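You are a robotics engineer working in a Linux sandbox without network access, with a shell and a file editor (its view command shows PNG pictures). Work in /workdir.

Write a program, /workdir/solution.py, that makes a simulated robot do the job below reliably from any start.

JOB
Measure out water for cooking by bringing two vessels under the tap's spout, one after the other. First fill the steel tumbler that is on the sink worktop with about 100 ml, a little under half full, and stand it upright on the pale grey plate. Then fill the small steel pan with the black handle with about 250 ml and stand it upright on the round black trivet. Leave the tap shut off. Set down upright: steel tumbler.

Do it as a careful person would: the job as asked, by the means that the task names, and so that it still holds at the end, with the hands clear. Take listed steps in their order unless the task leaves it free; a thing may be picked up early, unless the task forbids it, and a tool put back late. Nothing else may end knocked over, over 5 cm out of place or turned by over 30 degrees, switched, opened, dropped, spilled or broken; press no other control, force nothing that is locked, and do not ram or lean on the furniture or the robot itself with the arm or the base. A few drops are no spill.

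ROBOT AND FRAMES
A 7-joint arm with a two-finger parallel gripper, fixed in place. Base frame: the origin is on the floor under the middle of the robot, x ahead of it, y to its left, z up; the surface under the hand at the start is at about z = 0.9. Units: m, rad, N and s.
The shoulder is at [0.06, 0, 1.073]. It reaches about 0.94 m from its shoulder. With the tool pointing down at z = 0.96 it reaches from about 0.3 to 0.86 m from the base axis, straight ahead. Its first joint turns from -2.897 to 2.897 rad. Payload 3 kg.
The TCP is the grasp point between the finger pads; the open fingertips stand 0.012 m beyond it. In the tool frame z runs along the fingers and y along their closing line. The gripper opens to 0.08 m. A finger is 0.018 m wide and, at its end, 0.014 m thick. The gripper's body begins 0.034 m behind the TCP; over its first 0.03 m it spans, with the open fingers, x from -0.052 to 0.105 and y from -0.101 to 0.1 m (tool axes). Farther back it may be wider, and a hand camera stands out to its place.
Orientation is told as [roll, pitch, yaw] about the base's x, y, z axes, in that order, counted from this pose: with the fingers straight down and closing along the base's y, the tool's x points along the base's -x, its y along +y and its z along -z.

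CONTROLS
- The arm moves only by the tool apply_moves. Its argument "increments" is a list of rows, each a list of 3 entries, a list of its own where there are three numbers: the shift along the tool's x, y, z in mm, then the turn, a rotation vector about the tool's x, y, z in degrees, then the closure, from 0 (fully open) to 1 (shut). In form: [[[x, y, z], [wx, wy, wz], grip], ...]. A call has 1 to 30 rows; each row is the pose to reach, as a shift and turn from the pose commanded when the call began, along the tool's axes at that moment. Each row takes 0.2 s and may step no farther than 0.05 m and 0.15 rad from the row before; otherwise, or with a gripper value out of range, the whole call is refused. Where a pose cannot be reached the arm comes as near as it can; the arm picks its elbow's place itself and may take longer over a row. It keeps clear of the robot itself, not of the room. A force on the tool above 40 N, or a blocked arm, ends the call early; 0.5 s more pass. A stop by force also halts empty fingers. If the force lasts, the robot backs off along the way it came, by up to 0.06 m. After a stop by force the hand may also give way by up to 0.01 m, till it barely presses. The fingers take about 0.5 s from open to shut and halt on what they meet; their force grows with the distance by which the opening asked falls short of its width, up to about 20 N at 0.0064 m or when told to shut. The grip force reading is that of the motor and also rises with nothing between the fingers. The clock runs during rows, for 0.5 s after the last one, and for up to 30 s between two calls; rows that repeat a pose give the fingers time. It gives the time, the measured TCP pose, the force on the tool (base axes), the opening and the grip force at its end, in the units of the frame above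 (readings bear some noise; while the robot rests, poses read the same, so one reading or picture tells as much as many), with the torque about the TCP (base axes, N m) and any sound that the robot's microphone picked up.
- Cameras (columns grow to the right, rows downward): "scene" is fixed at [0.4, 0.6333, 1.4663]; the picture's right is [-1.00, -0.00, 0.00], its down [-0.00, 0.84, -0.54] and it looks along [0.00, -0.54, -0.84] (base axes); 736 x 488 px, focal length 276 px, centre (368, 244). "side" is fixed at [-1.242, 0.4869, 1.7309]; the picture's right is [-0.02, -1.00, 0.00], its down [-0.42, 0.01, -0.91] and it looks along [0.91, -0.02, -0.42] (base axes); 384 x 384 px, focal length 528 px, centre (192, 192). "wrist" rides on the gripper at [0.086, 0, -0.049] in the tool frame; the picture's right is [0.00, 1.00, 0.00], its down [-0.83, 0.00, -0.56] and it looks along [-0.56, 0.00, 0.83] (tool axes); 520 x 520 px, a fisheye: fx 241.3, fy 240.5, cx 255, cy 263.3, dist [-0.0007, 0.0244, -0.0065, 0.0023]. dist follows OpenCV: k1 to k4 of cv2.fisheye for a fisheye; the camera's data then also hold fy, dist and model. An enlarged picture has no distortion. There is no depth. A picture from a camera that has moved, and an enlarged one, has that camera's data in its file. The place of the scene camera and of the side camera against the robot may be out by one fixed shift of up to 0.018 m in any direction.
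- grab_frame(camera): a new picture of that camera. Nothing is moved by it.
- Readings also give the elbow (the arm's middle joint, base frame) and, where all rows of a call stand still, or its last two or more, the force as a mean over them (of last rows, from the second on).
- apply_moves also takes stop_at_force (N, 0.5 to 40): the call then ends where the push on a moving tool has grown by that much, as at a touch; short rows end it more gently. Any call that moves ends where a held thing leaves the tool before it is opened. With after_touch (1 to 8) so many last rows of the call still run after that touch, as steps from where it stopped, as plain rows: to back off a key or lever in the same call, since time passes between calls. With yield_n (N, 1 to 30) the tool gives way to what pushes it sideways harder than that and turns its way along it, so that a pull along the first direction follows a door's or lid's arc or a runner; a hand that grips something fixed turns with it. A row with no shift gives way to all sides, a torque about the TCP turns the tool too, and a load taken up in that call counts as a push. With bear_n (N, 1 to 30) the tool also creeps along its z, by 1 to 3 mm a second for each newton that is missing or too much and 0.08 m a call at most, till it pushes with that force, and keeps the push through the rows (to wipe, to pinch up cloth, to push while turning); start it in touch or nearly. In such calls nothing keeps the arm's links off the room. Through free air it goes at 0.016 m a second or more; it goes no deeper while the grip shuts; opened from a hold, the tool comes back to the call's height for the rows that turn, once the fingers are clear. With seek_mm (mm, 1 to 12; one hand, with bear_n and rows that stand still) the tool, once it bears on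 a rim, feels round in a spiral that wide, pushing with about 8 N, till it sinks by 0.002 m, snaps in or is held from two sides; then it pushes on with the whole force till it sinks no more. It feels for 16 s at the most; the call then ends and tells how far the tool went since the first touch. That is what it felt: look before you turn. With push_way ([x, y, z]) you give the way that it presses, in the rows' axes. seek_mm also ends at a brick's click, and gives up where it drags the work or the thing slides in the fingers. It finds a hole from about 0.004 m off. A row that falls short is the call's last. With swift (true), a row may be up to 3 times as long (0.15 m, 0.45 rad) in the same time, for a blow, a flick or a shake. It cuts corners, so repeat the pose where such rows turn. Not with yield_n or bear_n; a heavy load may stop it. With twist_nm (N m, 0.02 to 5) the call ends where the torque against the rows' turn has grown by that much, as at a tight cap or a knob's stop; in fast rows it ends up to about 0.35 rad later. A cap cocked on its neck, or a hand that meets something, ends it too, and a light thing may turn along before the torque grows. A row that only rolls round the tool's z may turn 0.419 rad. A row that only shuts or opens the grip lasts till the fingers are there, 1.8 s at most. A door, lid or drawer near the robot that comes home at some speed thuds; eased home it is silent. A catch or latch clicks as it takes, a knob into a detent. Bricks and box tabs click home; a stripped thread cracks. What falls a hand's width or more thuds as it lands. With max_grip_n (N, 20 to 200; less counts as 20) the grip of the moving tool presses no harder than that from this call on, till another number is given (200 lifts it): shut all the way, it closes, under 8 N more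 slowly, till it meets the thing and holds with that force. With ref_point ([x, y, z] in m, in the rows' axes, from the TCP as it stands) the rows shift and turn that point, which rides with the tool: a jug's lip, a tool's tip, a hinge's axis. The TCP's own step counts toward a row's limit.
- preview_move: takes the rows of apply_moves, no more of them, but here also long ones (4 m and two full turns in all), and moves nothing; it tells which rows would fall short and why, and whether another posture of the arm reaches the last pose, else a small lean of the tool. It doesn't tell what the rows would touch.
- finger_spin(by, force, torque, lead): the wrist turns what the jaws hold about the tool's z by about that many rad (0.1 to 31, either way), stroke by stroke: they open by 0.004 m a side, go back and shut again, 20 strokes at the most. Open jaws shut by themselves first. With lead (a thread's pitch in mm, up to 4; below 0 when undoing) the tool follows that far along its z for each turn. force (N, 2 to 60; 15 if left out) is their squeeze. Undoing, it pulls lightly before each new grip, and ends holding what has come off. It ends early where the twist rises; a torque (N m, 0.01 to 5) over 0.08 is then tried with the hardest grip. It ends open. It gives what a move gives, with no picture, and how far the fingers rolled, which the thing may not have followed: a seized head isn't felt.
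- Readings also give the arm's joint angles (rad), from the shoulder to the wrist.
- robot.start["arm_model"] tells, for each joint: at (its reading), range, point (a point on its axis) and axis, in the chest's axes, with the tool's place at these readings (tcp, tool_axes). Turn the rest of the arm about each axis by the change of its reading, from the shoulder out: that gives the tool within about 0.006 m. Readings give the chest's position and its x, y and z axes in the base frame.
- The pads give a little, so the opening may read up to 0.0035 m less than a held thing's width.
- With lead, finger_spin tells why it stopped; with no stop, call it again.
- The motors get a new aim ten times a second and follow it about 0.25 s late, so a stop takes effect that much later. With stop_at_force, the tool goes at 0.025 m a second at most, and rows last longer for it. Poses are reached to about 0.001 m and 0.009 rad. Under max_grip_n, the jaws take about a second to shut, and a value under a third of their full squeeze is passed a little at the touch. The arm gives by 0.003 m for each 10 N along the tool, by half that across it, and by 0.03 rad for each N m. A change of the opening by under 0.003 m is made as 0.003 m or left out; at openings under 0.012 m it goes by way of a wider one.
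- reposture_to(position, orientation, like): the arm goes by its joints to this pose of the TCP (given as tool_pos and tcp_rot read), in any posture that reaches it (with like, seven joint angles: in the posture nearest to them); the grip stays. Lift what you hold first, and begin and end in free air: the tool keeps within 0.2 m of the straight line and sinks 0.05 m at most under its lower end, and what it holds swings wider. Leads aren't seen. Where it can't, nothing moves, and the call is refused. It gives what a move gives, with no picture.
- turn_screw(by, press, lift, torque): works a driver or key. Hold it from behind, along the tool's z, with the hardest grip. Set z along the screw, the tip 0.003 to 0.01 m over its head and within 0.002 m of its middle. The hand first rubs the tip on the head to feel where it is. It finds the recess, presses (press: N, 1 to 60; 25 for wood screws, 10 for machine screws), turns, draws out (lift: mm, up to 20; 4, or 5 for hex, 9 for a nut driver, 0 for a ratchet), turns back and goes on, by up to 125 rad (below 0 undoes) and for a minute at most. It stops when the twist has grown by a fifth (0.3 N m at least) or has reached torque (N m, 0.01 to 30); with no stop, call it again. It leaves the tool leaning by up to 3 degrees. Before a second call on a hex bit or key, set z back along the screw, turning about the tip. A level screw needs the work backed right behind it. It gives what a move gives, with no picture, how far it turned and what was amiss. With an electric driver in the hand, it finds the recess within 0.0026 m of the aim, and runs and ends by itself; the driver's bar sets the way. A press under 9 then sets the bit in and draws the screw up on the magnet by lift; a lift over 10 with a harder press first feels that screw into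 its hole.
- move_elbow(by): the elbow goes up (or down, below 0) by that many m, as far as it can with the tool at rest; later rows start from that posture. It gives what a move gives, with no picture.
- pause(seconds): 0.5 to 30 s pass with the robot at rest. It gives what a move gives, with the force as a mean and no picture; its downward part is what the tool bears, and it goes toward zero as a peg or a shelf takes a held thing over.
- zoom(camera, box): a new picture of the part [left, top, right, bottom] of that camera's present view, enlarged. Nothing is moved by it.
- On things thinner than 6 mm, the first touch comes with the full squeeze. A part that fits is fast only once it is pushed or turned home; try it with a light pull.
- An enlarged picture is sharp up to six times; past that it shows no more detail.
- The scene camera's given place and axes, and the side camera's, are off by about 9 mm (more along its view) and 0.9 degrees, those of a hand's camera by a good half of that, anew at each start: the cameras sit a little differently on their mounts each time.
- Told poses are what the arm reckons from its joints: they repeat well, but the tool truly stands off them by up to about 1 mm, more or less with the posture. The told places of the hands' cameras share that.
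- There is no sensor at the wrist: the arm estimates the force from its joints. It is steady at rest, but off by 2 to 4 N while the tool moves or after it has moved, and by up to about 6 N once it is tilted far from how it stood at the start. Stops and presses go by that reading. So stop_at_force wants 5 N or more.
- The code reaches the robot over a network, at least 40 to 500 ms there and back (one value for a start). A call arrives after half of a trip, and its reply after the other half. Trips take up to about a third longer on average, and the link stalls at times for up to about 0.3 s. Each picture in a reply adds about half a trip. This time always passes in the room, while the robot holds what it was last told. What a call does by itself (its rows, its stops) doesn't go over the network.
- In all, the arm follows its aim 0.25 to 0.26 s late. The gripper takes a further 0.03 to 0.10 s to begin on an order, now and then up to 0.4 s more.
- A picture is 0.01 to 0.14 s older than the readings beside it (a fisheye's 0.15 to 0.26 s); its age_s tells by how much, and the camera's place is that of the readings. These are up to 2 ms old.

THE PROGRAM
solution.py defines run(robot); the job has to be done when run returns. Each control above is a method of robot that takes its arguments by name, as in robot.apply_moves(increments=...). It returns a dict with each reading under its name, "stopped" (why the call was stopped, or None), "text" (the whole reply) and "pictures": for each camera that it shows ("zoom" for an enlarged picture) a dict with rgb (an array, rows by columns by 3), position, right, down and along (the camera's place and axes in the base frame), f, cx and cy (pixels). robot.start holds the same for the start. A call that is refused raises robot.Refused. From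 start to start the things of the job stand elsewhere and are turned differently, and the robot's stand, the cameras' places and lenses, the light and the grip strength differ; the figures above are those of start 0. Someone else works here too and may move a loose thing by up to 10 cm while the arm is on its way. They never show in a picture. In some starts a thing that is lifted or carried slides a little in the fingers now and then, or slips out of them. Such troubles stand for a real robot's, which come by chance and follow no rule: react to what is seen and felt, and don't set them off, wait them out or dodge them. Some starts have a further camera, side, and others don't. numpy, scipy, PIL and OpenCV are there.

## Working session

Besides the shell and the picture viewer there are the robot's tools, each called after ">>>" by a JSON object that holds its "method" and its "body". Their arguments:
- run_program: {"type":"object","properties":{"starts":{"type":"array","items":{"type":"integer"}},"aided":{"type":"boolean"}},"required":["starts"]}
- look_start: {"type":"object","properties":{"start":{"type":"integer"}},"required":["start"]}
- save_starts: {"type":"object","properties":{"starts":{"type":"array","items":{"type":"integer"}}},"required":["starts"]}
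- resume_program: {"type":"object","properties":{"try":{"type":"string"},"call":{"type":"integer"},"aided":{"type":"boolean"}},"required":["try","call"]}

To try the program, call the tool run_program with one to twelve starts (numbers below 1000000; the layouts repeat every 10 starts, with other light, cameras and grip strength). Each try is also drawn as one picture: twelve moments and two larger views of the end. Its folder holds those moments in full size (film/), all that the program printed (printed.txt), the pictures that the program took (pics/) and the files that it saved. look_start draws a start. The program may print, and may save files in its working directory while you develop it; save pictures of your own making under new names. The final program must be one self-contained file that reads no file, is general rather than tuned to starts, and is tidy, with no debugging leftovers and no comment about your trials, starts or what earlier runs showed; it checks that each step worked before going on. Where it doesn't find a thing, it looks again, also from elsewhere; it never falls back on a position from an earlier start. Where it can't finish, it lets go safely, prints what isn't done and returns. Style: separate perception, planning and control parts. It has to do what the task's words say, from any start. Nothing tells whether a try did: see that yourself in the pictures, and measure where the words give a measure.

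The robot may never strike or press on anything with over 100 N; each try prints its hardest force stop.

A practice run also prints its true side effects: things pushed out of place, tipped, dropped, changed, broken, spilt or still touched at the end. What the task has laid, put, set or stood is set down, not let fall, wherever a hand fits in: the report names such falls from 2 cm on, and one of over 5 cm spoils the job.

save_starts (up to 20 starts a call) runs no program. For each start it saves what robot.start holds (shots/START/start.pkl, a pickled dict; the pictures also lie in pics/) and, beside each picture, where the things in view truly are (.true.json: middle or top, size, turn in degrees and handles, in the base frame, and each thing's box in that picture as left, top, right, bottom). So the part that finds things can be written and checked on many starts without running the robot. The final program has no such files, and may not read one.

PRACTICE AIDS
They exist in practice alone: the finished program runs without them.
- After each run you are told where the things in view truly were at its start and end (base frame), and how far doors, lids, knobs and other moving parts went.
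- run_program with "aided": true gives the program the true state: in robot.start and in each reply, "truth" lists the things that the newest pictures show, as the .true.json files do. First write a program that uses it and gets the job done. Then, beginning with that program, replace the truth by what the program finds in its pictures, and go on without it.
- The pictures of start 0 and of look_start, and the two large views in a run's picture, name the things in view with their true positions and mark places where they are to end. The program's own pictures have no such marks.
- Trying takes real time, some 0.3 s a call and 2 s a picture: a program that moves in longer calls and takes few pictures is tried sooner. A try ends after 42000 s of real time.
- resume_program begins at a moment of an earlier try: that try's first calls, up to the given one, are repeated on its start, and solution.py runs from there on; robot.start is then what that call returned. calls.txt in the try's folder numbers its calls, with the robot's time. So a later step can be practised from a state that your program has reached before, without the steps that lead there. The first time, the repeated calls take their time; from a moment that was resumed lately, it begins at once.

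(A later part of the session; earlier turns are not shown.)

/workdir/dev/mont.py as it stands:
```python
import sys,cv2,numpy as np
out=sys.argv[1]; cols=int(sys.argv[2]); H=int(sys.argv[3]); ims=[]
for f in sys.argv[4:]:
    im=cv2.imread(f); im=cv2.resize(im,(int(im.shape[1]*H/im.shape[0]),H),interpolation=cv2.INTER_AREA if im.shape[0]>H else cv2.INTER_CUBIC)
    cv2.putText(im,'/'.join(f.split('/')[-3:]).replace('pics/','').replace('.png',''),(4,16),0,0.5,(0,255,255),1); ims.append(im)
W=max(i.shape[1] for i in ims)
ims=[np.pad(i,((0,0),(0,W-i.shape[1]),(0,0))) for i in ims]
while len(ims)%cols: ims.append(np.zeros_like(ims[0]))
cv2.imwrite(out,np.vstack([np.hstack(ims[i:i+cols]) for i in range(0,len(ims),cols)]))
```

```bash
cd /workdir; cut -c1-260 runs/008_start1/printed.txt | sed -n 1,220p
```

```text
  #0 start t 0.0 (0s) p [0.4211, -0.2422, 1.227] r [0.0, -0.001, 0.0] F [0.0, 0.0, 0.0] T [0.0, 0.0, 0.0] w 0.0799 0.0 q [-0.51, -0.39, -0.07, 2.08, -0.02, 1.45, -0.57]  
   plan cost 3.9 clear 0.067 at [0, 1, 1] swivel 0.13 end 0.13 [0.426 0.058 1.22 ] [90.  0.] [-0.02 -0.6   0.13  2.26  0.07  1.48 -1.49]
  #1 apply t 6.0 (7s) p [0.4253, 0.0578, 1.2202] r [0.0, 0.0, 1.573] F [-0.6, 0.8, -0.3] T [-0.22, -0.35, -0.06] w 0.0799 0.0 q [-0.01, -0.6, 0.12, 2.26, 0.07, 1.48, -1.49]  
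survey0
  #2 grab_frame (8s) {'camera': 'wrist'}
   plan cost 11.5 clear 0.054 at [23, 1, 3] swivel 0.52 end 0.52 [0.406 0.228 1.2  ] [0. 0.] [-0.08 -0.54  0.52  2.2   0.26  1.43  0.34]
  #3 apply t 11.3 (13s) p [0.4063, 0.2286, 1.1999] r [-0.002, 0.004, -0.005] F [0.6, 0.5, -0.2] T [-0.15, -0.09, 0.1] w 0.0799 0.0 q [-0.08, -0.54, 0.52, 2.19, 0.26, 1.44, 0.35]  
survey1
  #4 grab_frame (14s) {'camera': 'wrist'}
   upright [ 0.58 -0.46  0.    2.2   0.    1.4   0.58] gap 0.054 dev 0.010
  #5 repos t 14.1 (16s) p [0.4063, 0.2279, 1.2] r [0.002, 0.002, 0.002] F [-1.0, 0.3, 0.8] T [-0.27, -0.41, -0.18] w 0.0799 0.1 q [0.58, -0.46, -0.0, 2.2, 0.0, 1.4, 0.58] {'position': [0.40600000000000125, 0.22799999999998494, 1.2], 'like': [0.5827014687702351
   plan cost 3.3 clear 0.117 at [23, 1, 0] swivel 0.02 end 0.02 [0.426 0.088 1.22 ] [-80.   0.] [ 0.21 -0.57  0.02  2.24  0.01  1.47  1.62]
  #6 apply t 18.5 (20s) p [0.4258, 0.088, 1.2205] r [0.002, 0.003, -1.398] F [-0.3, 1.7, -0.1] T [-0.27, -0.25, -0.07] w 0.0799 0.2 q [0.2, -0.58, 0.02, 2.24, 0.02, 1.47, 1.62]  
survey2
  #7 grab_frame (21s) {'camera': 'wrist'}
   plan cost 3.8 clear 0.117 at [0, 1, 0] swivel 0.28 end -0.28 [ 0.436 -0.042  1.17 ] [-35.   5.] [ 0.27 -0.65 -0.28  2.42 -0.23  1.29  0.7 ]
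  #8 apply t 22.5 (25s) p [0.4358, -0.0422, 1.1707] r [-0.007, -0.093, -0.607] F [-0.8, 0.9, -1.2] T [-0.26, -0.26, 0.13] w 0.0799 0.0 q [0.27, -0.65, -0.28, 2.42, -0.24, 1.3, 0.71]  
survey3
  #9 grab_frame (26s) {'camera': 'wrist'}
   upright [-0.09 -0.62 -0.    2.43 -0.05  1.26  0.53] gap 0.064 dev 0.003
  #10 repos t 24.8 (27s) p [0.4356, -0.042, 1.1699] r [0.0, -0.089, -0.611] F [-1.0, 1.9, -0.2] T [-0.39, -0.41, -0.09] w 0.0799 0.1 q [-0.09, -0.63, 0.0, 2.43, -0.04, 1.26, 0.53] {'position': [0.4360000000000013, -0.04200000000001505, 1.17], 'like': [-0.09041
   plan cost 0.7 clear 0.063 at [0, 1, 1] swivel 0.01 end 0.01 [ 0.438 -0.039  1.17 ] [-35.   5.] [-0.09 -0.62  0.01  2.42 -0.04  1.26  0.54]
  #11 apply t 26.9 (30s) p [0.4383, -0.0391, 1.1706] r [0.0, -0.091, -0.611] F [-0.1, 0.8, -0.1] T [-0.3, -0.23, -0.1] w 0.0799 0.1 q [-0.09, -0.62, 0.01, 2.42, -0.04, 1.26, 0.54]  
stream_dry
  #12 grab_frame (31s) {'camera': 'wrist'}
  #13 zoom (32s) {'camera': 'wrist', 'box': [166, 227, 306, 367]}
  #14 apply t 29.4 (33s) p [0.438, -0.0392, 1.1697] r [0.0, -0.086, -0.611] F [0.0, -0.2, 0.3] T [-0.09, -0.32, 0.0] w 0.0401 0.0 q [-0.09, -0.62, 0.0, 2.42, -0.04, 1.26, 0.54]  
   plan cost 51.7 clear 0.019 at [26, 1, 39] swivel 0.45 end -0.23 [ 0.788 -0.254  1.038] [35. 65.] [-0.31  0.59 -0.23  1.55  1.51  1.04 -1.98]
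  #15 apply t 35.3 (39s) p [0.7434, -0.2847, 1.0606] r [0.008, -1.134, 0.6] F [-1.5, 5.9, -1.9] T [-0.3, -0.42, -0.51] w 0.0401 0.1 q [-0.38, 0.49, -0.24, 1.65, 1.45, 1.1, -1.99]  
lever
  #16 grab_frame (40s) {'camera': 'wrist'}
  #17 apply t 39.4 (43s) p [0.7879, -0.2537, 1.0381] r [0.01, -1.133, 0.609] F [-1.3, 7.8, -2.3] T [-0.46, -0.44, -0.53] w 0.0401 0.1 q [-0.34, 0.59, -0.2, 1.54, 1.48, 1.04, -1.98] {'stop_at_force': 10} 
levergrip
  #18 grab_frame (44s) {'camera': 'wrist'}
  #19 apply t 41.3 (46s) p [0.7876, -0.2545, 1.0381] r [0.042, -1.135, 0.579] F [-0.6, 5.8, -1.6] T [-0.03, -0.2, -0.5] w 0.0118 29.9 q [-0.34, 0.6, -0.2, 1.54, 1.48, 1.05, -1.96]  
      TRUE tap lever [0.788, -0.248, 0.972] tilt None yaw None now 0.2 in tool [0.058 0.004 0.032]
  #20 apply t 43.2 (51s) p [0.7783, -0.2546, 1.0375] r [-0.141, -1.222, 0.747] F [2.2, 4.4, -3.6] T [0.16, -0.31, -0.5] w 0.0118 30.2 q [-0.38, 0.56, -0.17, 1.61, 1.59, 1.06, -2.13]  
      TRUE tap lever [0.786, -0.248, 0.972] tilt None yaw None now 6.4 in tool [0.058 0.004 0.032]
lever asked 6.5 is 6.2
  #21 apply t 44.4 (58s) p [0.7782, -0.2546, 1.0375] r [-0.138, -1.222, 0.743] F [-0.4, 4.0, -3.6] T [0.16, -0.42, -0.51] w 0.0118 29.8 q [-0.38, 0.57, -0.17, 1.61, 1.59, 1.06, -2.13]  
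      TRUE tap lever [0.786, -0.248, 0.972] tilt None yaw None now 6.5 in tool [0.058 0.004 0.032]
  #22 apply t 45.6 (65s) p [0.7779, -0.2537, 1.0372] r [-0.168, -1.218, 0.77] F [-0.6, 6.9, -4.0] T [-0.26, -0.65, -0.66] w 0.0396 0.0 q [-0.38, 0.56, -0.17, 1.61, 1.59, 1.05, -2.14]  
  #23 apply t 47.7 (70s) p [0.7326, -0.2848, 1.0625] r [-0.004, -1.133, 0.609] F [-1.3, 7.5, -3.9] T [-0.33, -0.77, -0.63] w 0.0396 0.1 q [-0.39, 0.46, -0.22, 1.69, 1.45, 1.1, -2.01]  
leverafter
  #24 grab_frame (72s) {'camera': 'wrist'}
   upright [-0.58  0.46 -0.    1.68  1.37  1.03 -2.  ] gap 0.028 dev 0.002
  #25 repos t 49.9 (74s) p [0.7331, -0.2848, 1.0626] r [-0.004, -1.133, 0.609] F [-2.3, 6.1, -2.7] T [-0.26, -0.55, -0.5] w 0.0396 0.0 q [-0.58, 0.45, 0.0, 1.69, 1.37, 1.03, -2.0] {'position': [0.7333557674096338, -0.28489020744354104, 1.062557095704442], 'lik
   plan cost 29.0 clear 0.031 at [0, 0, 11] swivel 0.26 end 0.12 [ 0.438 -0.039  1.17 ] [-35.   5.] [-0.23 -0.62  0.12  2.42  0.03  1.26  0.47]
  #26 apply t 55.7 (81s) p [0.4362, -0.0406, 1.1702] r [0.004, -0.086, -0.607] F [-1.1, -0.8, -1.0] T [0.07, -0.31, -0.02] w 0.0396 0.1 q [-0.23, -0.63, 0.12, 2.43, 0.03, 1.26, 0.46]  
stream_wet
  #27 grab_frame (82s) {'camera': 'wrist'}
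  #28 zoom (83s) {'camera': 'wrist', 'box': [166, 229, 306, 369]}
  #29 zoom (85s) {'camera': 'wrist', 'box': [166, 229, 306, 369]}
  #30 apply t 58.8 (86s) p [0.4366, -0.0407, 1.1703] r [0.004, -0.086, -0.607] F [-1.3, -0.7, -1.0] T [0.03, -0.37, 0.02] w 0.0797 0.0 q [-0.23, -0.63, 0.12, 2.43, 0.03, 1.26, 0.46]  
   plan cost 24.8 clear 0.030 at [29, 2, 39] swivel 0.11 end 0.02 [0.646 0.096 0.975] [99. 25.] [ 0.04  0.28  0.02  1.98  0.52  1.   -1.97]
  #31 apply t 65.1 (94s) p [0.6505, 0.0712, 1.075] r [-0.002, -0.436, 1.725] F [-0.5, 4.0, 0.3] T [-0.38, -0.32, -0.1] w 0.0797 0.0 q [0.0, 0.18, -0.0, 1.85, 0.46, 1.23, -1.91]  
hover_steel tumbler
  #32 grab_frame (96s) {'camera': 'wrist'}
  #33 apply t 68.2 (99s) p [0.6501, 0.0707, 0.9746] r [0.003, -0.438, 1.723] F [-0.6, 3.3, -1.4] T [-0.36, -0.44, -0.14] w 0.0797 0.1 q [-0.0, 0.29, 0.01, 1.96, 0.51, 1.03, -2.01]  
near_steel tumbler
  #34 grab_frame (100s) {'camera': 'wrist'}
  #35 apply t 71.0 (103s) p [0.6468, 0.0962, 0.9751] r [0.002, -0.438, 1.723] F [-0.6, 2.2, 1.1] T [-0.23, -0.44, -0.13] w 0.0797 0.0 q [0.02, 0.28, 0.03, 1.97, 0.51, 1.0, -1.97] {'stop_at_force': 10} 
  #36 apply t 72.8 (106s) p [0.6468, 0.096, 0.9751] r [0.003, -0.438, 1.723] F [-0.4, 2.2, 1.2] T [-0.24, -0.44, -0.14] w 0.0667 29.5 q [0.02, 0.28, 0.03, 1.97, 0.51, 1.0, -1.97]  
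gripped_steel tumbler
  #37 grab_frame (107s) {'camera': 'wrist'}
  #38 apply t 75.7 (111s) p [0.6466, 0.0964, 1.0148] r [-0.005, -0.433, 1.726] F [-1.3, 2.1, -2.4] T [-0.22, -0.36, -0.2] w 0.0667 29.8 q [0.02, 0.22, 0.03, 1.95, 0.49, 1.07, -1.93]  
      TRUE steel tumbler [0.646, 0.099, 0.987] tilt 1 yaw -148.0 now None in tool [0.009 0.    0.026]
lifted_steel tumbler
  #39 grab_frame (112s) {'camera': 'wrist'}
   plan cost 20.9 clear 0.034 at [26, 1, 8] swivel 0.36 end -0.30 [ 0.588 -0.194  0.97 ] [30. 50.] [-0.18  0.11 -0.3   2.33  1.44  0.74 -2.15]
  #40 apply t 82.5 (125s) p [0.5349, -0.2242, 0.971] r [0.004, -0.869, 0.52] F [-1.3, 4.4, -2.4] T [-0.45, -0.56, -0.14] w 0.0667 30.9 q [-0.23, 0.03, -0.37, 2.42, 1.35, 0.79, -2.19]  
      TRUE steel tumbler [0.546, -0.216, 0.946] tilt 25 yaw 141.0 now None in tool [0.01  0.001 0.027]
beside_steel tumbler
  #41 grab_frame (129s) {'camera': 'wrist'}
  #42 apply t 85.0 (144s) p [0.5887, -0.1946, 0.9706] r [-0.009, -0.875, 0.529] F [-0.8, 6.1, -2.1] T [-0.53, -0.43, -0.4] w 0.0667 30.1 q [-0.17, 0.11, -0.31, 2.33, 1.44, 0.73, -2.16]  
      TRUE steel tumbler [0.6, -0.187, 0.946] tilt 25 yaw 141.0 now None in tool [0.01  0.001 0.026]
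  #43 pause t 86.4 (151s) p [0.5885, -0.195, 0.9701] r [-0.007, -0.875, 0.529] F [-1.0, 6.0, -2.1] T [-0.59, -0.42, -0.39] w 0.0667 29.9 q [-0.17, 0.11, -0.31, 2.33, 1.44, 0.74, -2.16] {'seconds': 0.5} 
  #44 pause t 87.8 (158s) p [0.5885, -0.195, 0.9701] r [-0.007, -0.875, 0.529] F [-1.0, 6.0, -2.2] T [-0.59, -0.42, -0.38] w 0.0667 29.4 q [-0.17, 0.11, -0.31, 2.33, 1.44, 0.74, -2.16] {'seconds': 0.5} 
  #45 pause t 89.2 (162s) p [0.5885, -0.195, 0.9701] r [-0.007, -0.875, 0.529] F [-1.0, 6.0, -2.4] T [-0.58, -0.41, -0.38] w 0.0667 30.1 q [-0.17, 0.11, -0.31, 2.33, 1.44, 0.74, -2.16] {'seconds': 0.5} 
  #46 pause t 90.6 (164s) p [0.5885, -0.195, 0.9701] r [-0.007, -0.875, 0.529] F [-1.0, 6.0, -2.4] T [-0.58, -0.4, -0.38] w 0.0667 29.5 q [-0.17, 0.11, -0.31, 2.33, 1.44, 0.74, -2.16] {'seconds': 0.5} 
  #47 pause t 92.0 (170s) p [0.5885, -0.1948, 0.9699] r [-0.007, -0.875, 0.529] F [-1.0, 6.0, -2.6] T [-0.6, -0.41, -0.38] w 0.0667 29.7 q [-0.17, 0.11, -0.31, 2.33, 1.44, 0.74, -2.16] {'seconds': 0.5} 
  #48 pause t 93.4 (177s) p [0.5885, -0.1948, 0.9699] r [-0.007, -0.875, 0.529] F [-0.9, 6.0, -2.7] T [-0.6, -0.41, -0.39] w 0.0667 29.6 q [-0.17, 0.11, -0.31, 2.33, 1.44, 0.74, -2.16] {'seconds': 0.5} 
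  #49 pause t 94.8 (181s) p [0.5885, -0.1948, 0.9699] r [-0.007, -0.875, 0.529] F [-0.9, 6.0, -2.8] T [-0.59, -0.41, -0.39] w 0.0667 30.1 q [-0.17, 0.11, -0.31, 2.33, 1.44, 0.74, -2.16] {'seconds': 0.5} 
flow 8.58 left 0.25
  #50 apply t 97.0 (190s) p [0.5361, -0.2242, 0.9695] r [0.004, -0.867, 0.52] F [-0.6, 6.2, -4.2] T [-0.47, -0.42, -0.42] w 0.0667 30.4 q [-0.23, 0.04, -0.37, 2.42, 1.36, 0.79, -2.19]  
      TRUE steel tumbler [0.548, -0.216, 0.945] tilt 25 yaw 141.0 now None in tool [0.009 0.001 0.027]
in stream 12.00
filled_steel tumbler
  #51 grab_frame (193s) {'camera': 'wrist'}
   plan cost 37.6 clear 0.051 at [3, 1, 17] swivel 0.37 end 0.22 [0.601 0.327 0.98 ] [109.  25.] [ 0.25  0.34  0.22  1.9   0.47  0.91 -1.74]
  #52 apply t 104.4 (235s) p [0.6016, 0.327, 1.031] r [-0.004, -0.44, 1.899] F [-0.4, 1.9, -1.4] T [-0.09, -0.44, -0.05] w 0.0667 29.9 q [0.24, 0.27, 0.22, 1.86, 0.45, 1.0, -1.69]  
      TRUE steel tumbler [0.6, 0.33, 1.003] tilt 0 yaw -139.0 now None in tool [0.009 0.001 0.027]
  #53 grab_frame (238s) {'camera': 'scene'}
over_plate
  #54 grab_frame (242s) {'camera': 'wrist'}
  #55 apply t 107.3 (252s) p [0.6008, 0.3272, 1.0004] r [0.002, -0.433, 1.897] F [-0.5, 1.2, -1.5] T [-0.21, -0.36, -0.07] w 0.0667 29.6 q [0.25, 0.31, 0.22, 1.88, 0.45, 0.95, -1.71]  
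      TRUE steel tumbler [0.6, 0.33, 0.972] tilt 0 yaw -139.0 now None in tool [ 0.009 -0.     0.027]
  #56 apply t 110.0 (268s) p [0.6015, 0.3265, 0.9798] r [-0.003, -0.439, 1.899] F [-1.3, 1.9, 0.7] T [-0.26, -0.53, -0.16] w 0.0667 30.1 q [0.24, 0.34, 0.23, 1.9, 0.47, 0.9, -1.74] {'stop_at_force': 7} stopped in row 9: the force on the tool changed by as much
      TRUE steel tumbler [0.6, 0.329, 0.952] tilt 0 yaw -139.0 now None in tool [0.009 0.001 0.026]
  #57 apply t 111.1 (274s) p [0.6015, 0.3265, 0.9798] r [-0.003, -0.438, 1.899] F [-1.6, 2.0, 0.3] T [-0.23, -0.56, -0.17] w 0.0797 0.0 q [0.24, 0.34, 0.22, 1.9, 0.47, 0.9, -1.74]  
  #58 apply t 113.8 (290s) p [0.6094, 0.303, 1.0803] r [0.002, -0.433, 1.897] F [-1.3, 1.3, 0.2] T [-0.07, -0.35, -0.1] w 0.0797 0.1 q [0.2, 0.22, 0.21, 1.79, 0.43, 1.13, -1.68]  
stood_steel tumbler
  #59 grab_frame (293s) {'camera': 'wrist'}
   upright [ 0.39  0.22  0.    1.79  0.48  1.14 -1.71] gap 0.061 dev 0.001
  #60 repos t 115.8 (298s) p [0.6091, 0.303, 1.0799] r [0.003, -0.433, 1.897] F [0.1, 1.1, 0.4] T [-0.15, -0.13, -0.09] w 0.0797 0.0 q [0.33, 0.22, 0.07, 1.79, 0.46, 1.14, -1.7] {'position': [0.6095611006328274, 0.30283528667852855, 1.0798], 'like': [0.3912304
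   plan cost 2.2 clear 0.078 at [0, 2, 39] swivel 0.12 end 0.12 [0.562 0.394 1.085] [120.   0.] [ 0.56  0.27  0.12  1.68 -0.03  1.2  -1.41]
  #61 apply t 118.9 (304s) p [0.563, 0.3938, 1.0853] r [-0.005, -0.007, 2.096] F [-0.5, 0.2, 0.6] T [-0.09, -0.26, -0.1] w 0.0797 0.0 q [0.55, 0.26, 0.13, 1.68, -0.03, 1.19, -1.41]  
level_steel tumbler
  #62 grab_frame (305s) {'camera': 'wrist'}
  #63 zoom (307s) {'camera': 'wrist', 'box': [176, 53, 336, 213]}
  #64 apply t 121.4 (309s) p [0.563, 0.3938, 1.0853] r [-0.005, -0.009, 2.096] F [-0.7, 0.4, 0.6] T [-0.12, -0.28, -0.11] w 0.0557 0.1 q [0.55, 0.26, 0.13, 1.68, -0.03, 1.19, -1.41]  
   plan cost 25.8 clear 0.050 at [29, 0, 39] swivel 0.23 end -0.21 [0.4   0.14  0.963] [180. -20.] [ 0.54 -0.49 -0.21  2.96 -0.6   0.39 -2.28]
  #65 apply t 125.8 (315s) p [0.3994, 0.1404, 1.0746] r [0.005, 0.354, -3.138] F [0.7, 1.8, -2.6] T [-0.43, -0.22, -0.05] w 0.0557 0.0 q [0.69, -0.77, -0.26, 2.82, -0.48, 0.81, -2.38]  
hover_pan
  #66 grab_frame (317s) {'camera': 'wrist'}
  #67 apply t 128.7 (320s) p [0.3995, 0.1402, 0.9923] r [0.002, 0.345, 3.14] F [-0.5, 2.3, 0.4] T [-0.42, -0.17, 0.01] w 0.0557 0.1 q [0.63, -0.59, -0.28, 2.93, -0.58, 0.53, -2.29]  
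near_pan
  #68 grab_frame (322s) {'camera': 'wrist'}
  #69 apply t 131.7 (325s) p [0.4004, 0.1397, 0.9635] r [-0.006, 0.348, 3.138] F [-1.5, 1.6, 0.7] T [-0.47, -0.19, 0.06] w 0.0557 0.1 q [0.6, -0.5, -0.28, 2.96, -0.64, 0.4, -2.25] {'stop_at_force': 10} 
  #70 apply t 133.5 (328s) p [0.4001, 0.1398, 0.9633] r [-0.005, 0.349, 3.138] F [-0.3, 1.0, 0.4] T [-0.18, -0.22, 0.02] w 0.0247 29.9 q [0.59, -0.5, -0.27, 2.96, -0.64, 0.4, -2.24]  
gripped_pan
  #71 grab_frame (330s) {'camera': 'wrist'}
  #72 apply t 136.4 (334s) p [0.3999, 0.1399, 1.0024] r [0.007, 0.349, -3.141] F [0.4, 1.6, -5.4] T [-0.31, 0.0, 0.03] w 0.0247 29.9 q [0.64, -0.62, -0.28, 2.92, -0.58, 0.56, -2.3]  
      TRUE milk pan [0.424, 0.143, 0.988] tilt 1 yaw 180.0 now None in tool [ 0.018 -0.003  0.022]
lifted_pan
  #73 grab_frame (336s) {'camera': 'wrist'}
   plan cost 13.1 clear 0.049 at [26, 1, 35] swivel 0.27 end -0.26 [ 0.538 -0.085  0.97 ] [120. -28.] [ 0.13 -0.11 -0.26  2.55 -0.86  0.55 -1.52]
  #74 apply t 141.8 (346s) p [0.4957, -0.0112, 0.9692] r [-0.009, 0.484, 2.094] F [-0.8, 0.8, -4.7] T [0.01, -0.15, -0.01] w 0.0247 30.0 q [0.2, -0.23, -0.14, 2.67, -0.84, 0.64, -1.37]  
      TRUE milk pan [0.512, -0.032, 0.959] tilt 8 yaw 120.0 now None in tool [ 0.018 -0.004  0.021]
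beside_pan
  #75 grab_frame (348s) {'camera': 'wrist'}
  #76 apply t 144.3 (358s) p [0.5386, -0.0846, 0.9705] r [0.005, 0.494, 2.092] F [0.7, 2.3, -4.1] T [-0.25, -0.03, -0.14] w 0.0247 29.8 q [0.12, -0.11, -0.24, 2.55, -0.86, 0.56, -1.51]  
      TRUE milk pan [0.554, -0.106, 0.96] tilt 9 yaw 120.0 now None in tool [ 0.018 -0.003  0.022]
  #77 pause t 145.7 (376s) p [0.5381, -0.085, 0.9704] r [0.005, 0.494, 2.092] F [1.0, 1.9, -3.9] T [-0.23, 0.0, -0.13] w 0.0247 30.1 q [0.11, -0.11, -0.24, 2.55, -0.86, 0.56, -1.51] {'seconds': 0.5} 
  #78 pause t 147.1 (395s) p [0.5381, -0.085, 0.9703] r [0.005, 0.494, 2.092] F [1.0, 1.9, -3.9] T [-0.22, 0.01, -0.12] w 0.0247 29.8 q [0.11, -0.11, -0.24, 2.55, -0.86, 0.56, -1.51] {'seconds': 0.5} 
  #79 pause t 148.5 (405s) p [0.5381, -0.085, 0.9703] r [0.005, 0.494, 2.092] F [1.0, 1.8, -4.0] T [-0.21, 0.0, -0.11] w 0.0247 30.2 q [0.11, -0.11, -0.24, 2.55, -0.86, 0.56, -1.51] {'seconds': 0.5} 
  #80 pause t 149.8 (411s) p [0.5381, -0.085, 0.9703] r [0.005, 0.494, 2.092] F [1.0, 1.9, -4.1] T [-0.21, 0.02, -0.12] w 0.0247 29.8 q [0.11, -0.11, -0.24, 2.55, -0.86, 0.56, -1.51] {'seconds': 0.5} 
  #81 pause t 151.2 (415s) p [0.5381, -0.085, 0.9702] r [0.005, 0.494, 2.092] F [1.0, 1.9, -4.3] T [-0.19, 0.01, -0.13] w 0.0247 30.4 q [0.11, -0.11, -0.24, 2.55, -0.86, 0.56, -1.51] {'seconds': 0.5} 
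  #82 pause t 152.7 (419s) p [0.5381, -0.085, 0.9702] r [0.005, 0.492, 2.093] F [1.0, 1.8, -4.4] T [-0.18, 0.03, -0.14] w 0.0247 30.0 q [0.11, -0.11, -0.24, 2.55, -0.86, 0.56, -1.51] {'seconds': 0.5} 
  #83 pause t 154.1 (422s) p [0.5381, -0.085, 0.9701] r [0.005, 0.492, 2.093] F [1.0, 1.9, -4.6] T [-0.18, 0.03, -0.13] w 0.0247 30.0 q [0.11, -0.11, -0.24, 2.55, -0.86, 0.56, -1.51] {'seconds': 0.5} 
  #84 pause t 155.4 (425s) p [0.5381, -0.085, 0.9701] r [0.005, 0.492, 2.093] F [1.0, 1.8, -4.7] T [-0.17, 0.04, -0.14] w 0.0247 30.3 q [0.11, -0.11, -0.24, 2.55, -0.86, 0.56, -1.51] {'seconds': 0.5} 
  #85 pause t 156.8 (428s) p [0.5381, -0.085, 0.9701] r [0.005, 0.492, 2.093] F [1.0, 1.8, -4.8] T [-0.15, 0.06, -0.13] w 0.0247 29.5 q [0.11, -0.11, -0.24, 2.55, -0.86, 0.56, -1.51] {'seconds': 0.5} 
  #86 pause t 158.2 (431s) p [0.5381, -0.085, 0.97] r [0.005, 0.491, 2.093] F [1.0, 1.9, -4.9] T [-0.15, 0.06, -0.13] w 0.0247 30.7 q [0.11, -0.11, -0.24, 2.55, -0.86, 0.56, -1.51] {'seconds': 0.5} 
  #87 pause t 159.6 (435s) p [0.5381, -0.085, 0.97] r [0.005, 0.491, 2.093] F [1.0, 1.9, -5.1] T [-0.13, 0.05, -0.13] w 0.0247 29.7 q [0.11, -0.11, -0.24, 2.55, -0.86, 0.56, -1.51] {'seconds': 0.5} 
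  #88 pause t 161.0 (438s) p [0.5382, -0.085, 0.97] r [0.005, 0.491, 2.093] F [1.0, 1.9, -5.2] T [-0.12, 0.07, -0.12] w 0.0247 29.8 q [0.11, -0.11, -0.24, 2.55, -0.86, 0.56, -1.51] {'seconds': 0.5} 
  #89 pause t 162.4 (441s) p [0.5382, -0.085, 0.97] r [0.005, 0.491, 2.093] F [1.0, 1.9, -5.4] T [-0.11, 0.07, -0.14] w 0.0247 30.3 q [0.12, -0.11, -0.24, 2.55, -0.86, 0.56, -1.51] {'seconds': 0.5} 
  #90 pause t 163.8 (444s) p [0.5382, -0.085, 0.97] r [0.005, 0.491, 2.093] F [1.0, 2.0, -5.5] T [-0.1, 0.07, -0.13] w 0.0247 30.1 q [0.12, -0.11, -0.24, 2.55, -0.86, 0.56, -1.52] {'seconds': 0.5} 
  #91 pause t 165.2 (449s) p [0.5382, -0.0851, 0.9699] r [0.005, 0.489, 2.093] F [1.0, 2.0, -5.6] T [-0.09, 0.09, -0.13] w 0.0247 29.7 q [0.12, -0.11, -0.24, 2.55, -0.86, 0.56, -1.52] {'seconds': 0.5} 
  #92 pause t 166.8 (457s) p [0.5382, -0.0851, 0.9699] r [0.005, 0.489, 2.093] F [1.0, 1.9, -5.7] T [-0.08, 0.09, -0.13] w 0.0247 29.4 q [0.12, -0.11, -0.24, 2.55, -0.86, 0.56, -1.52] {'seconds': 0.5} 
  #93 pause t 168.2 (461s) p [0.5382, -0.0851, 0.9698] r [0.005, 0.489, 2.093] F [1.0, 1.9, -5.8] T [-0.07, 0.1, -0.12] w 0.0247 30.1 q [0.12, -0.11, -0.24, 2.55, -0.86, 0.56, -1.52] {'seconds': 0.5} 
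flow 9.34 left 1.26
  #94 apply t 171.4 (474s) p [0.495, -0.0118, 0.9705] r [0.005, 0.485, 2.103] F [-1.5, 0.1, -7.9] T [0.19, -0.06, 0.07] w 0.0247 30.2 q [0.19, -0.24, -0.14, 2.66, -0.83, 0.65, -1.39]  
      TRUE milk pan [0.511, -0.033, 0.96] tilt 8 yaw 120.0 now None in tool [ 0.018 -0.003  0.022]
in stream 27.10
filled_pan
  #95 grab_frame (478s) {'camera': 'wrist'}
   plan cost 36.7 clear 0.068 at [26, 0, 39] swivel 0.38 end 0.38 [0.275 0.392 0.981] [176. -24.] [ 0.78 -0.22  0.38  2.6  -0.52  0.67 -1.51]
  #96 apply t 178.2 (518s) p [0.2756, 0.3932, 1.0307] r [0.009, 0.419, 3.067] F [-0.2, 2.8, -6.3] T [-0.33, 0.34, 0.06] w 0.0247 30.0 q [0.82, -0.31, 0.35, 2.55, -0.42, 0.79, -1.62]  
      TRUE milk pan [0.301, 0.394, 1.018] tilt 5 yaw 176.0 now None in tool [ 0.018 -0.003  0.022]
  #97 grab_frame (522s) {'camera': 'scene'}
over_trivet
  #98 grab_frame (527s) {'camera': 'wrist'}
  #99 apply t 181.1 (540s) p [0.2755, 0.3925, 1.0006] r [-0.014, 0.42, 3.067] F [-1.3, 2.2, -8.8] T [-0.45, 0.07, -0.13] w 0.0247 30.2 q [0.8, -0.27, 0.36, 2.6, -0.47, 0.69, -1.56]  
      TRUE milk pan [0.302, 0.394, 0.988] tilt 5 yaw 176.0 now None in tool [ 0.019 -0.003  0.022]
  #100 apply t 183.8 (559s) p [0.2754, 0.3921, 0.9785] r [0.002, 0.42, 3.065] F [-1.4, 3.2, -4.9] T [-0.39, 0.17, -0.14] w 0.0247 29.9 q [0.78, -0.22, 0.38, 2.61, -0.53, 0.66, -1.5] {'stop_at_force': 7} stopped in row 9: the force on the tool changed by as muc
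      TRUE milk pan [0.301, 0.393, 0.966] tilt 5 yaw 176.0 now None in tool [ 0.018 -0.003  0.022]
  #101 apply t 185.1 (567s) p [0.2755, 0.3921, 0.9793] r [0.0, 0.415, 3.063] F [-1.1, 2.1, 1.0] T [-0.47, -0.16, 0.0] w 0.0557 0.2 q [0.78, -0.22, 0.38, 2.6, -0.52, 0.66, -1.51]  
  #102 apply t 187.8 (582s) p [0.2755, 0.3926, 1.108] r [0.002, 0.419, 3.065] F [-0.5, 3.7, -1.9] T [-0.54, -0.32, -0.25] w 0.0557 0.1 q [0.86, -0.42, 0.32, 2.45, -0.32, 0.98, -1.74]  
      TRUE milk pan [0.305, 0.392, 0.967] tilt 0 yaw 176.0 now None in tool [-0.03  -0.002  0.141]
stood_pan
  #103 grab_frame (585s) {'camera': 'wrist'}
   upright [ 1.2  -0.4   0.    2.44 -0.47  1.02 -1.63] gap 0.083 dev 0.003
  #104 repos t 190.0 (595s) p [0.2758, 0.3924, 1.1091] r [0.002, 0.42, 3.065] F [-0.2, 3.7, -1.2] T [-0.58, -0.14, 0.08] w 0.0557 0.0 q [1.18, -0.4, 0.02, 2.44, -0.46, 1.02, -1.64] {'position': [0.2754, 0.3921, 1.1085], 'like': [1.2020804335285085, -0.39679359
   plan cost 1.8 clear 0.085 at [23, 1, 39] swivel 0.12 end -0.12 [0.315 0.421 1.098] [150.   0.] [ 1.15 -0.19 -0.12  2.21 -0.02  1.12 -1.57]
  #105 apply t 193.3 (611s) p [0.3145, 0.4215, 1.0975] r [0.0, -0.004, 2.623] F [-1.6, 0.6, -0.9] T [-0.08, -0.45, -0.14] w 0.0557 0.1 q [1.14, -0.18, -0.11, 2.21, -0.02, 1.12, -1.58]  
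level_pan
  #106 grab_frame (615s) {'camera': 'wrist'}
  #107 zoom (619s) {'camera': 'wrist', 'box': [146, 24, 366, 244]}
  #108 apply t 195.9 (627s) p [0.3144, 0.4214, 1.0976] r [0.0, -0.002, 2.625] F [-1.7, 0.6, -0.9] T [-0.09, -0.46, -0.14] w 0.0396 0.1 q [1.14, -0.18, -0.11, 2.21, -0.02, 1.12, -1.58]  
   plan cost 201.6 clear 0.014 at [23, 0, 11] swivel 1.63 end -1.63 [ 0.779 -0.254  1.037] [35. 80.] [ 1.65 -1.56 -1.63  1.71 -0.31  0.4  -1.3 ]
  #109 apply t 201.5 (662s) p [0.3811, -0.0341, 1.2027] r [0.004, -0.222, 0.728] F [-0.7, 2.3, -1.0] T [-0.43, -0.22, -0.03] w 0.0396 0.1 q [0.39, -0.94, -0.4, 2.5, -0.19, 1.36, -0.59]  
  #110 apply t 206.2 (693s) p [0.7302, -0.2897, 1.0506] r [-0.021, -1.396, 0.625] F [-2.4, 7.4, -2.9] T [-0.22, -0.53, -0.67] w 0.0396 0.0 q [1.5, -1.54, -1.61, 1.82, -0.28, 0.45, -1.32]  
lever
  #111 grab_frame (697s) {'camera': 'wrist'}
  #112 apply t 210.2 (720s) p [0.779, -0.2531, 1.0378] r [-0.024, -1.396, 0.635] F [-1.4, 7.6, -2.8] T [-0.03, -0.56, -0.58] w 0.0396 0.1 q [1.65, -1.55, -1.63, 1.72, -0.28, 0.4, -1.32] {'stop_at_force': 10} 
levergrip
  #113 grab_frame (724s) {'camera': 'wrist'}
  #114 apply t 212.4 (735s) p [0.779, -0.2536, 1.0379] r [-0.054, -1.396, 0.665] F [-0.5, 6.6, -2.9] T [-0.33, -0.63, -0.58] w 0.0115 30.1 q [1.65, -1.55, -1.63, 1.72, -0.29, 0.4, -1.33]  
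      TRUE tap lever [0.786, -0.248, 0.972] tilt None yaw None now 6.7 in tool [0.063 0.001 0.02 ]
  #115 apply t 214.5 (745s) p [0.7892, -0.2537, 1.0384] r [0.227, -1.284, 0.394] F [-7.4, 7.9, -1.9] T [-0.52, -0.92, -0.58] w 0.0115 29.6 q [1.7, -1.44, -1.68, 1.65, -0.26, 0.46, -1.2]  
      TRUE tap lever [0.788, -0.248, 0.972] tilt None yaw None now -0.0 in tool [0.063 0.001 0.021]
lever asked -1.5 is -0.6
  #116 apply t 215.6 (747s) p [0.7892, -0.2537, 1.0384] r [0.232, -1.276, 0.393] F [-11.1, 8.3, -2.0] T [-0.54, -1.07, -0.54] w 0.0115 30.1 q [1.7, -1.43, -1.69, 1.64, -0.26, 0.46, -1.2]  
lever asked -2.4 is -0.6
  #117 apply t 216.7 (748s) p [0.7892, -0.2536, 1.0384] r [0.246, -1.26, 0.377] F [-19.5, 9.0, -2.0] T [-0.53, -1.05, -0.64] w 0.0115 29.6 q [1.71, -1.41, -1.7, 1.64, -0.26, 0.47, -1.18]  
lever asked -3.4 is -0.6
  #118 apply t 217.8 (750s) p [0.7893, -0.2536, 1.0384] r [0.265, -1.243, 0.363] F [-22.6, 10.1, -0.9] T [-0.79, -1.01, -0.59] w 0.0118 29.5 q [1.71, -1.4, -1.7, 1.63, -0.26, 0.48, -1.16]  
lever asked -4.3 is -0.6
  #119 apply t 218.9 (751s) p [0.7894, -0.2535, 1.0385] r [0.27, -1.232, 0.354] F [-25.5, 10.6, -1.3] T [-0.75, -1.01, -0.53] w 0.012 30.7 q [1.71, -1.39, -1.71, 1.63, -0.26, 0.48, -1.15]  
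lever asked -5.2 is -0.7
  #120 apply t 220.4 (753s) p [0.7896, -0.2534, 1.0386] r [0.22, -1.265, 0.398] F [-10.7, 7.0, -2.4] T [-0.92, -0.65, -0.78] w 0.0115 30.2 q [1.7, -1.42, -1.69, 1.65, -0.26, 0.46, -1.18]  
  #121 apply t 222.1 (755s) p [0.7897, -0.2533, 1.0386] r [0.216, -1.26, 0.403] F [-2.2, 6.6, -3.2] T [-0.15, -0.76, -0.65] w 0.0403 0.1 q [1.7, -1.41, -1.7, 1.65, -0.26, 0.46, -1.18]  
  #122 apply t 224.3 (757s) p [0.7413, -0.2878, 1.0489] r [-0.005, -1.396, 0.62] F [-1.6, 7.2, -3.2] T [-0.06, -0.42, -0.54] w 0.0403 0.0 q [1.53, -1.5, -1.63, 1.78, -0.2, 0.46, -1.37]  
leverafter
  #123 grab_frame (758s) {'camera': 'wrist'}
   upright [ 1.54 -1.73 -1.51  1.75 -0.68  0.55 -1.08] gap 0.013 dev 0.007
   plan cost 60.6 clear 0.022 at [0, 1, 29] swivel 1.57 end -0.09 [ 0.438 -0.039  1.17 ] [-35.   5.] [ 0.03 -0.62 -0.09  2.42 -0.1   1.27  0.59]
  #124 apply t 231.7 (765s) p [0.4383, -0.039, 1.171] r [0.003, -0.089, -0.613] F [0.8, 0.1, -0.5] T [-0.09, -0.31, -0.04] w 0.0403 0.1 q [0.04, -0.62, -0.1, 2.42, -0.11, 1.27, 0.6]  
stream_shut
  #125 grab_frame (766s) {'camera': 'wrist'}
  #126 zoom (768s) {'camera': 'wrist', 'box': [165, 227, 305, 367]}
```

```bash
cd /workdir; R=runs/008_start1/pics; python3 dev/mont.py v/m.png 3 520 $R/003_wrist.png $R/006_wrist.png $R/010_wrist.png $R/012_wrist.png $R/021_wrist.png $R/023_wrist.png; python3 dev/mont.py v/m2.png 3 520 $R/017_zoom.png $R/036_zoom.png $R/037_zoom.png $R/080_zoom.png $R/132_zoom.png $R/154_zoom.png
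```

```text
(no output)
```

View /workdir/v/m.png

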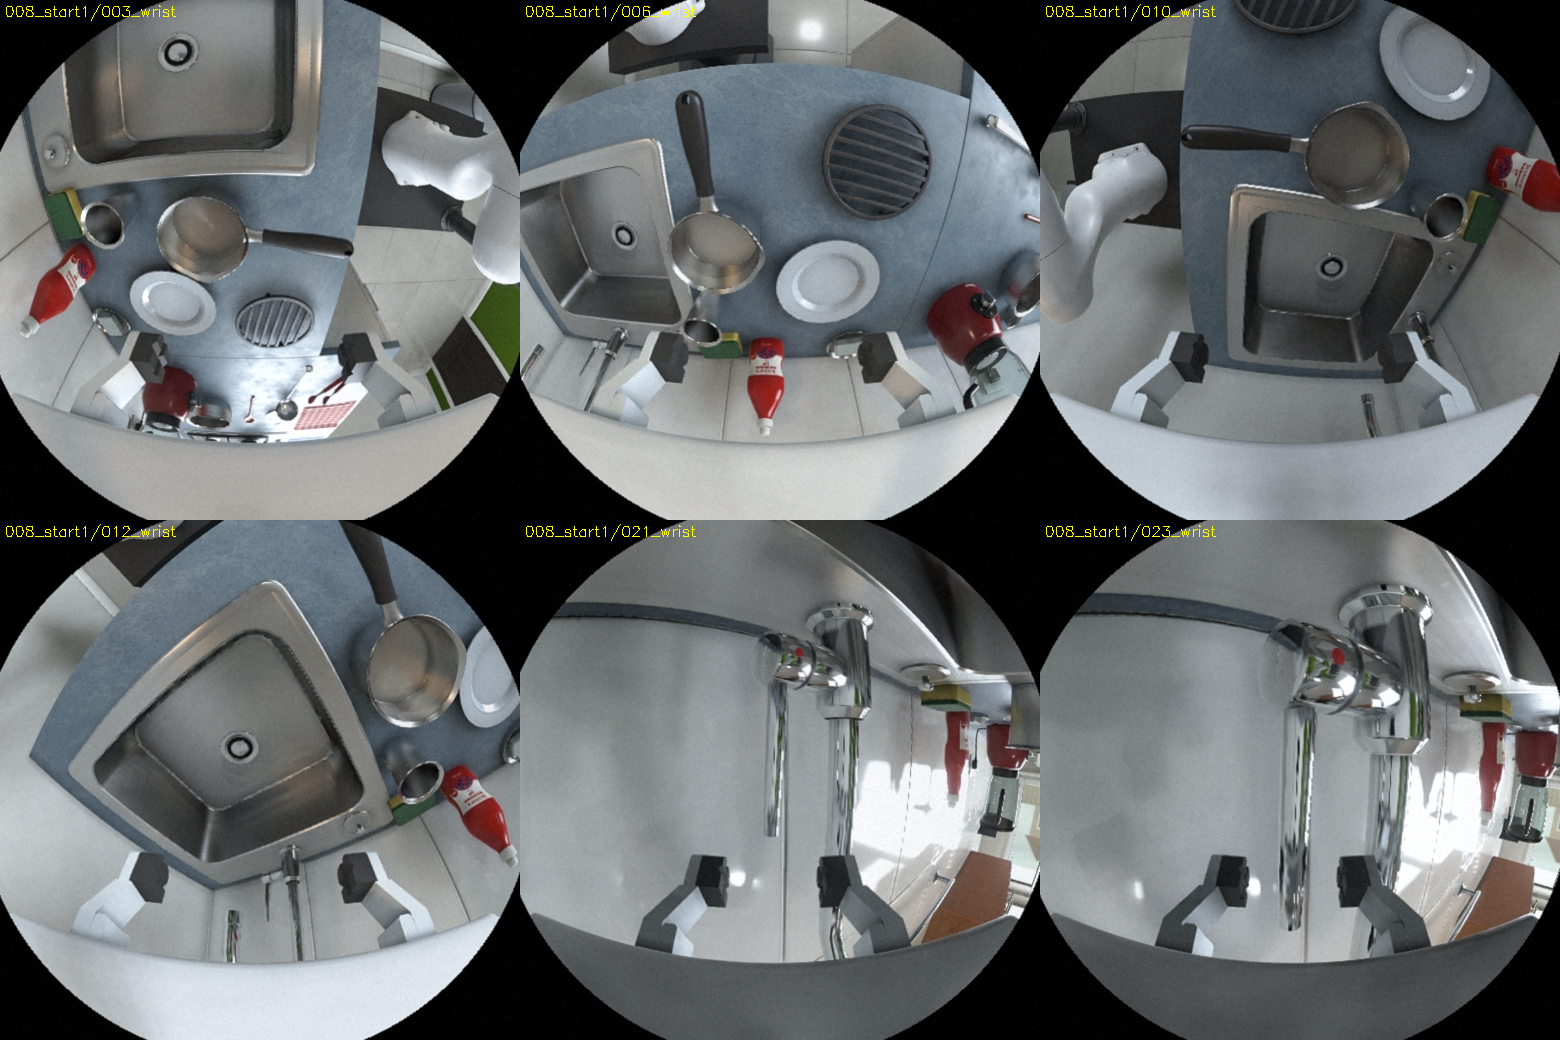

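View /workdir/v/m2.png

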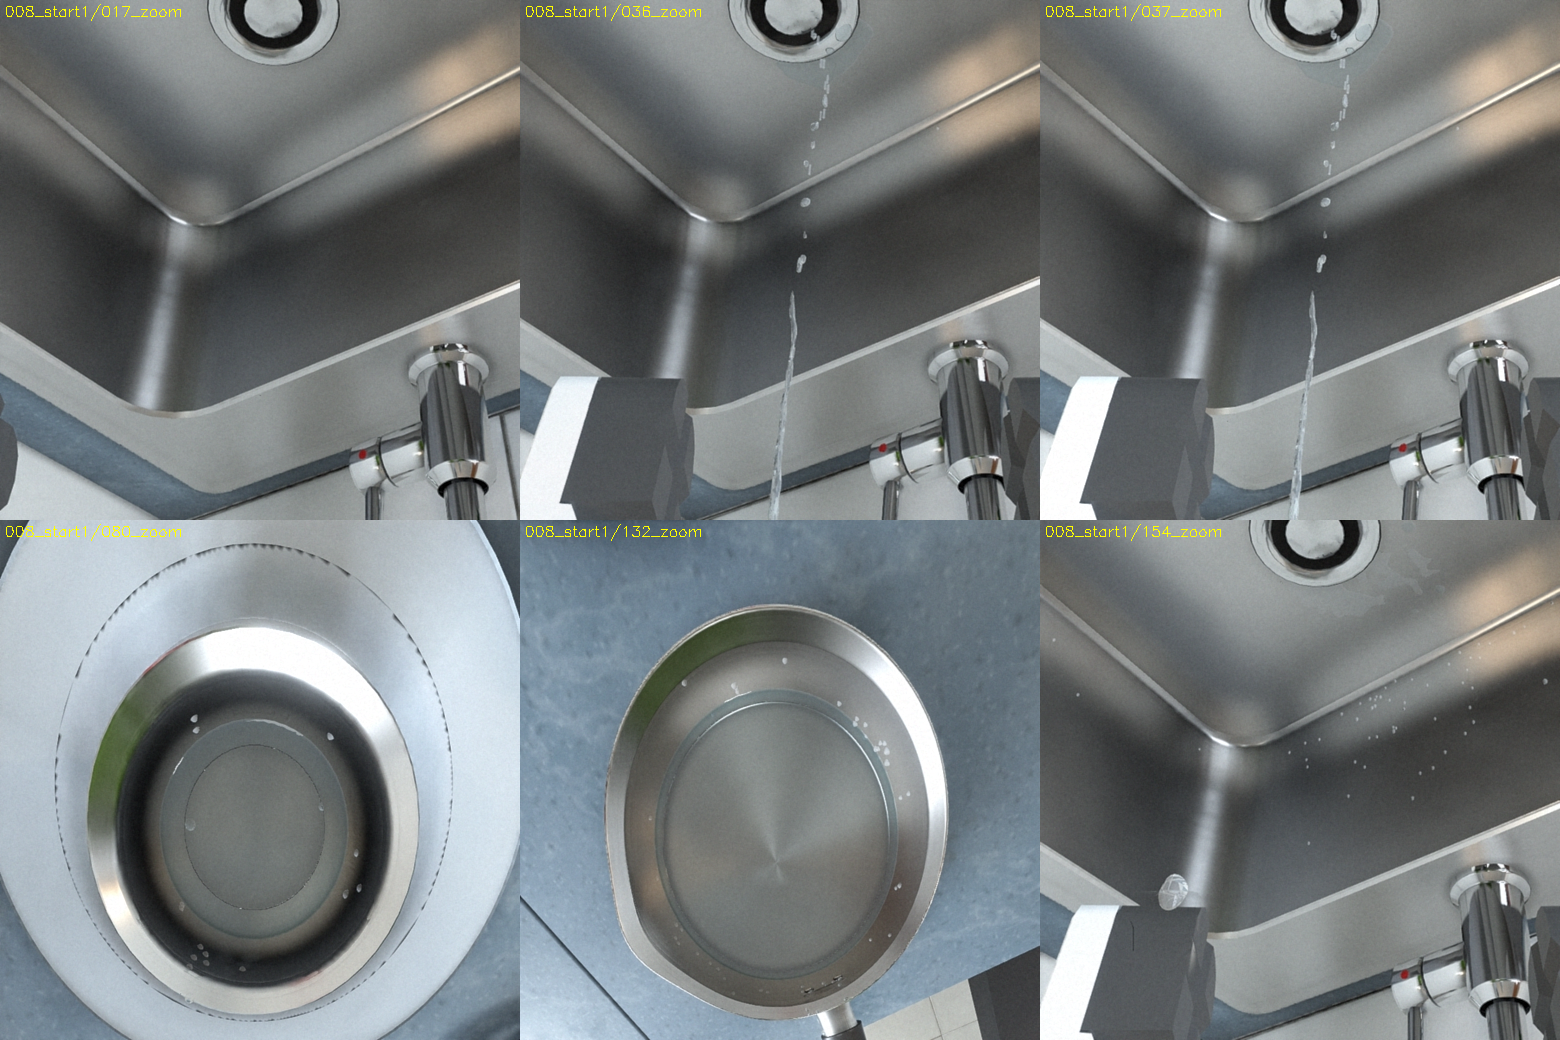

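```bash
cd /workdir; R=runs/008_start1/pics; python3 dev/mont.py v/m.png 4 440 $R/041_wrist.png $R/043_wrist.png $R/049_wrist.png $R/053_wrist.png $R/065_wrist.png $R/069_wrist.png $R/075_wrist.png $R/079_wrist.png;  python3 dev/mont.py v/m2.png 4 440 $R/084_wrist.png $R/086_wrist.png $R/092_wrist.png $R/095_wrist.png $R/118_wrist.png $R/122_wrist.png $R/127_wrist.png $R/131_wrist.png; python3 dev/mont.py v/m3.png 2 488 $R/000_scene.png $R/068_scene.png $R/121_scene.png runs/008_start0/pics/000_scene.png
```

```text
(no output)
```

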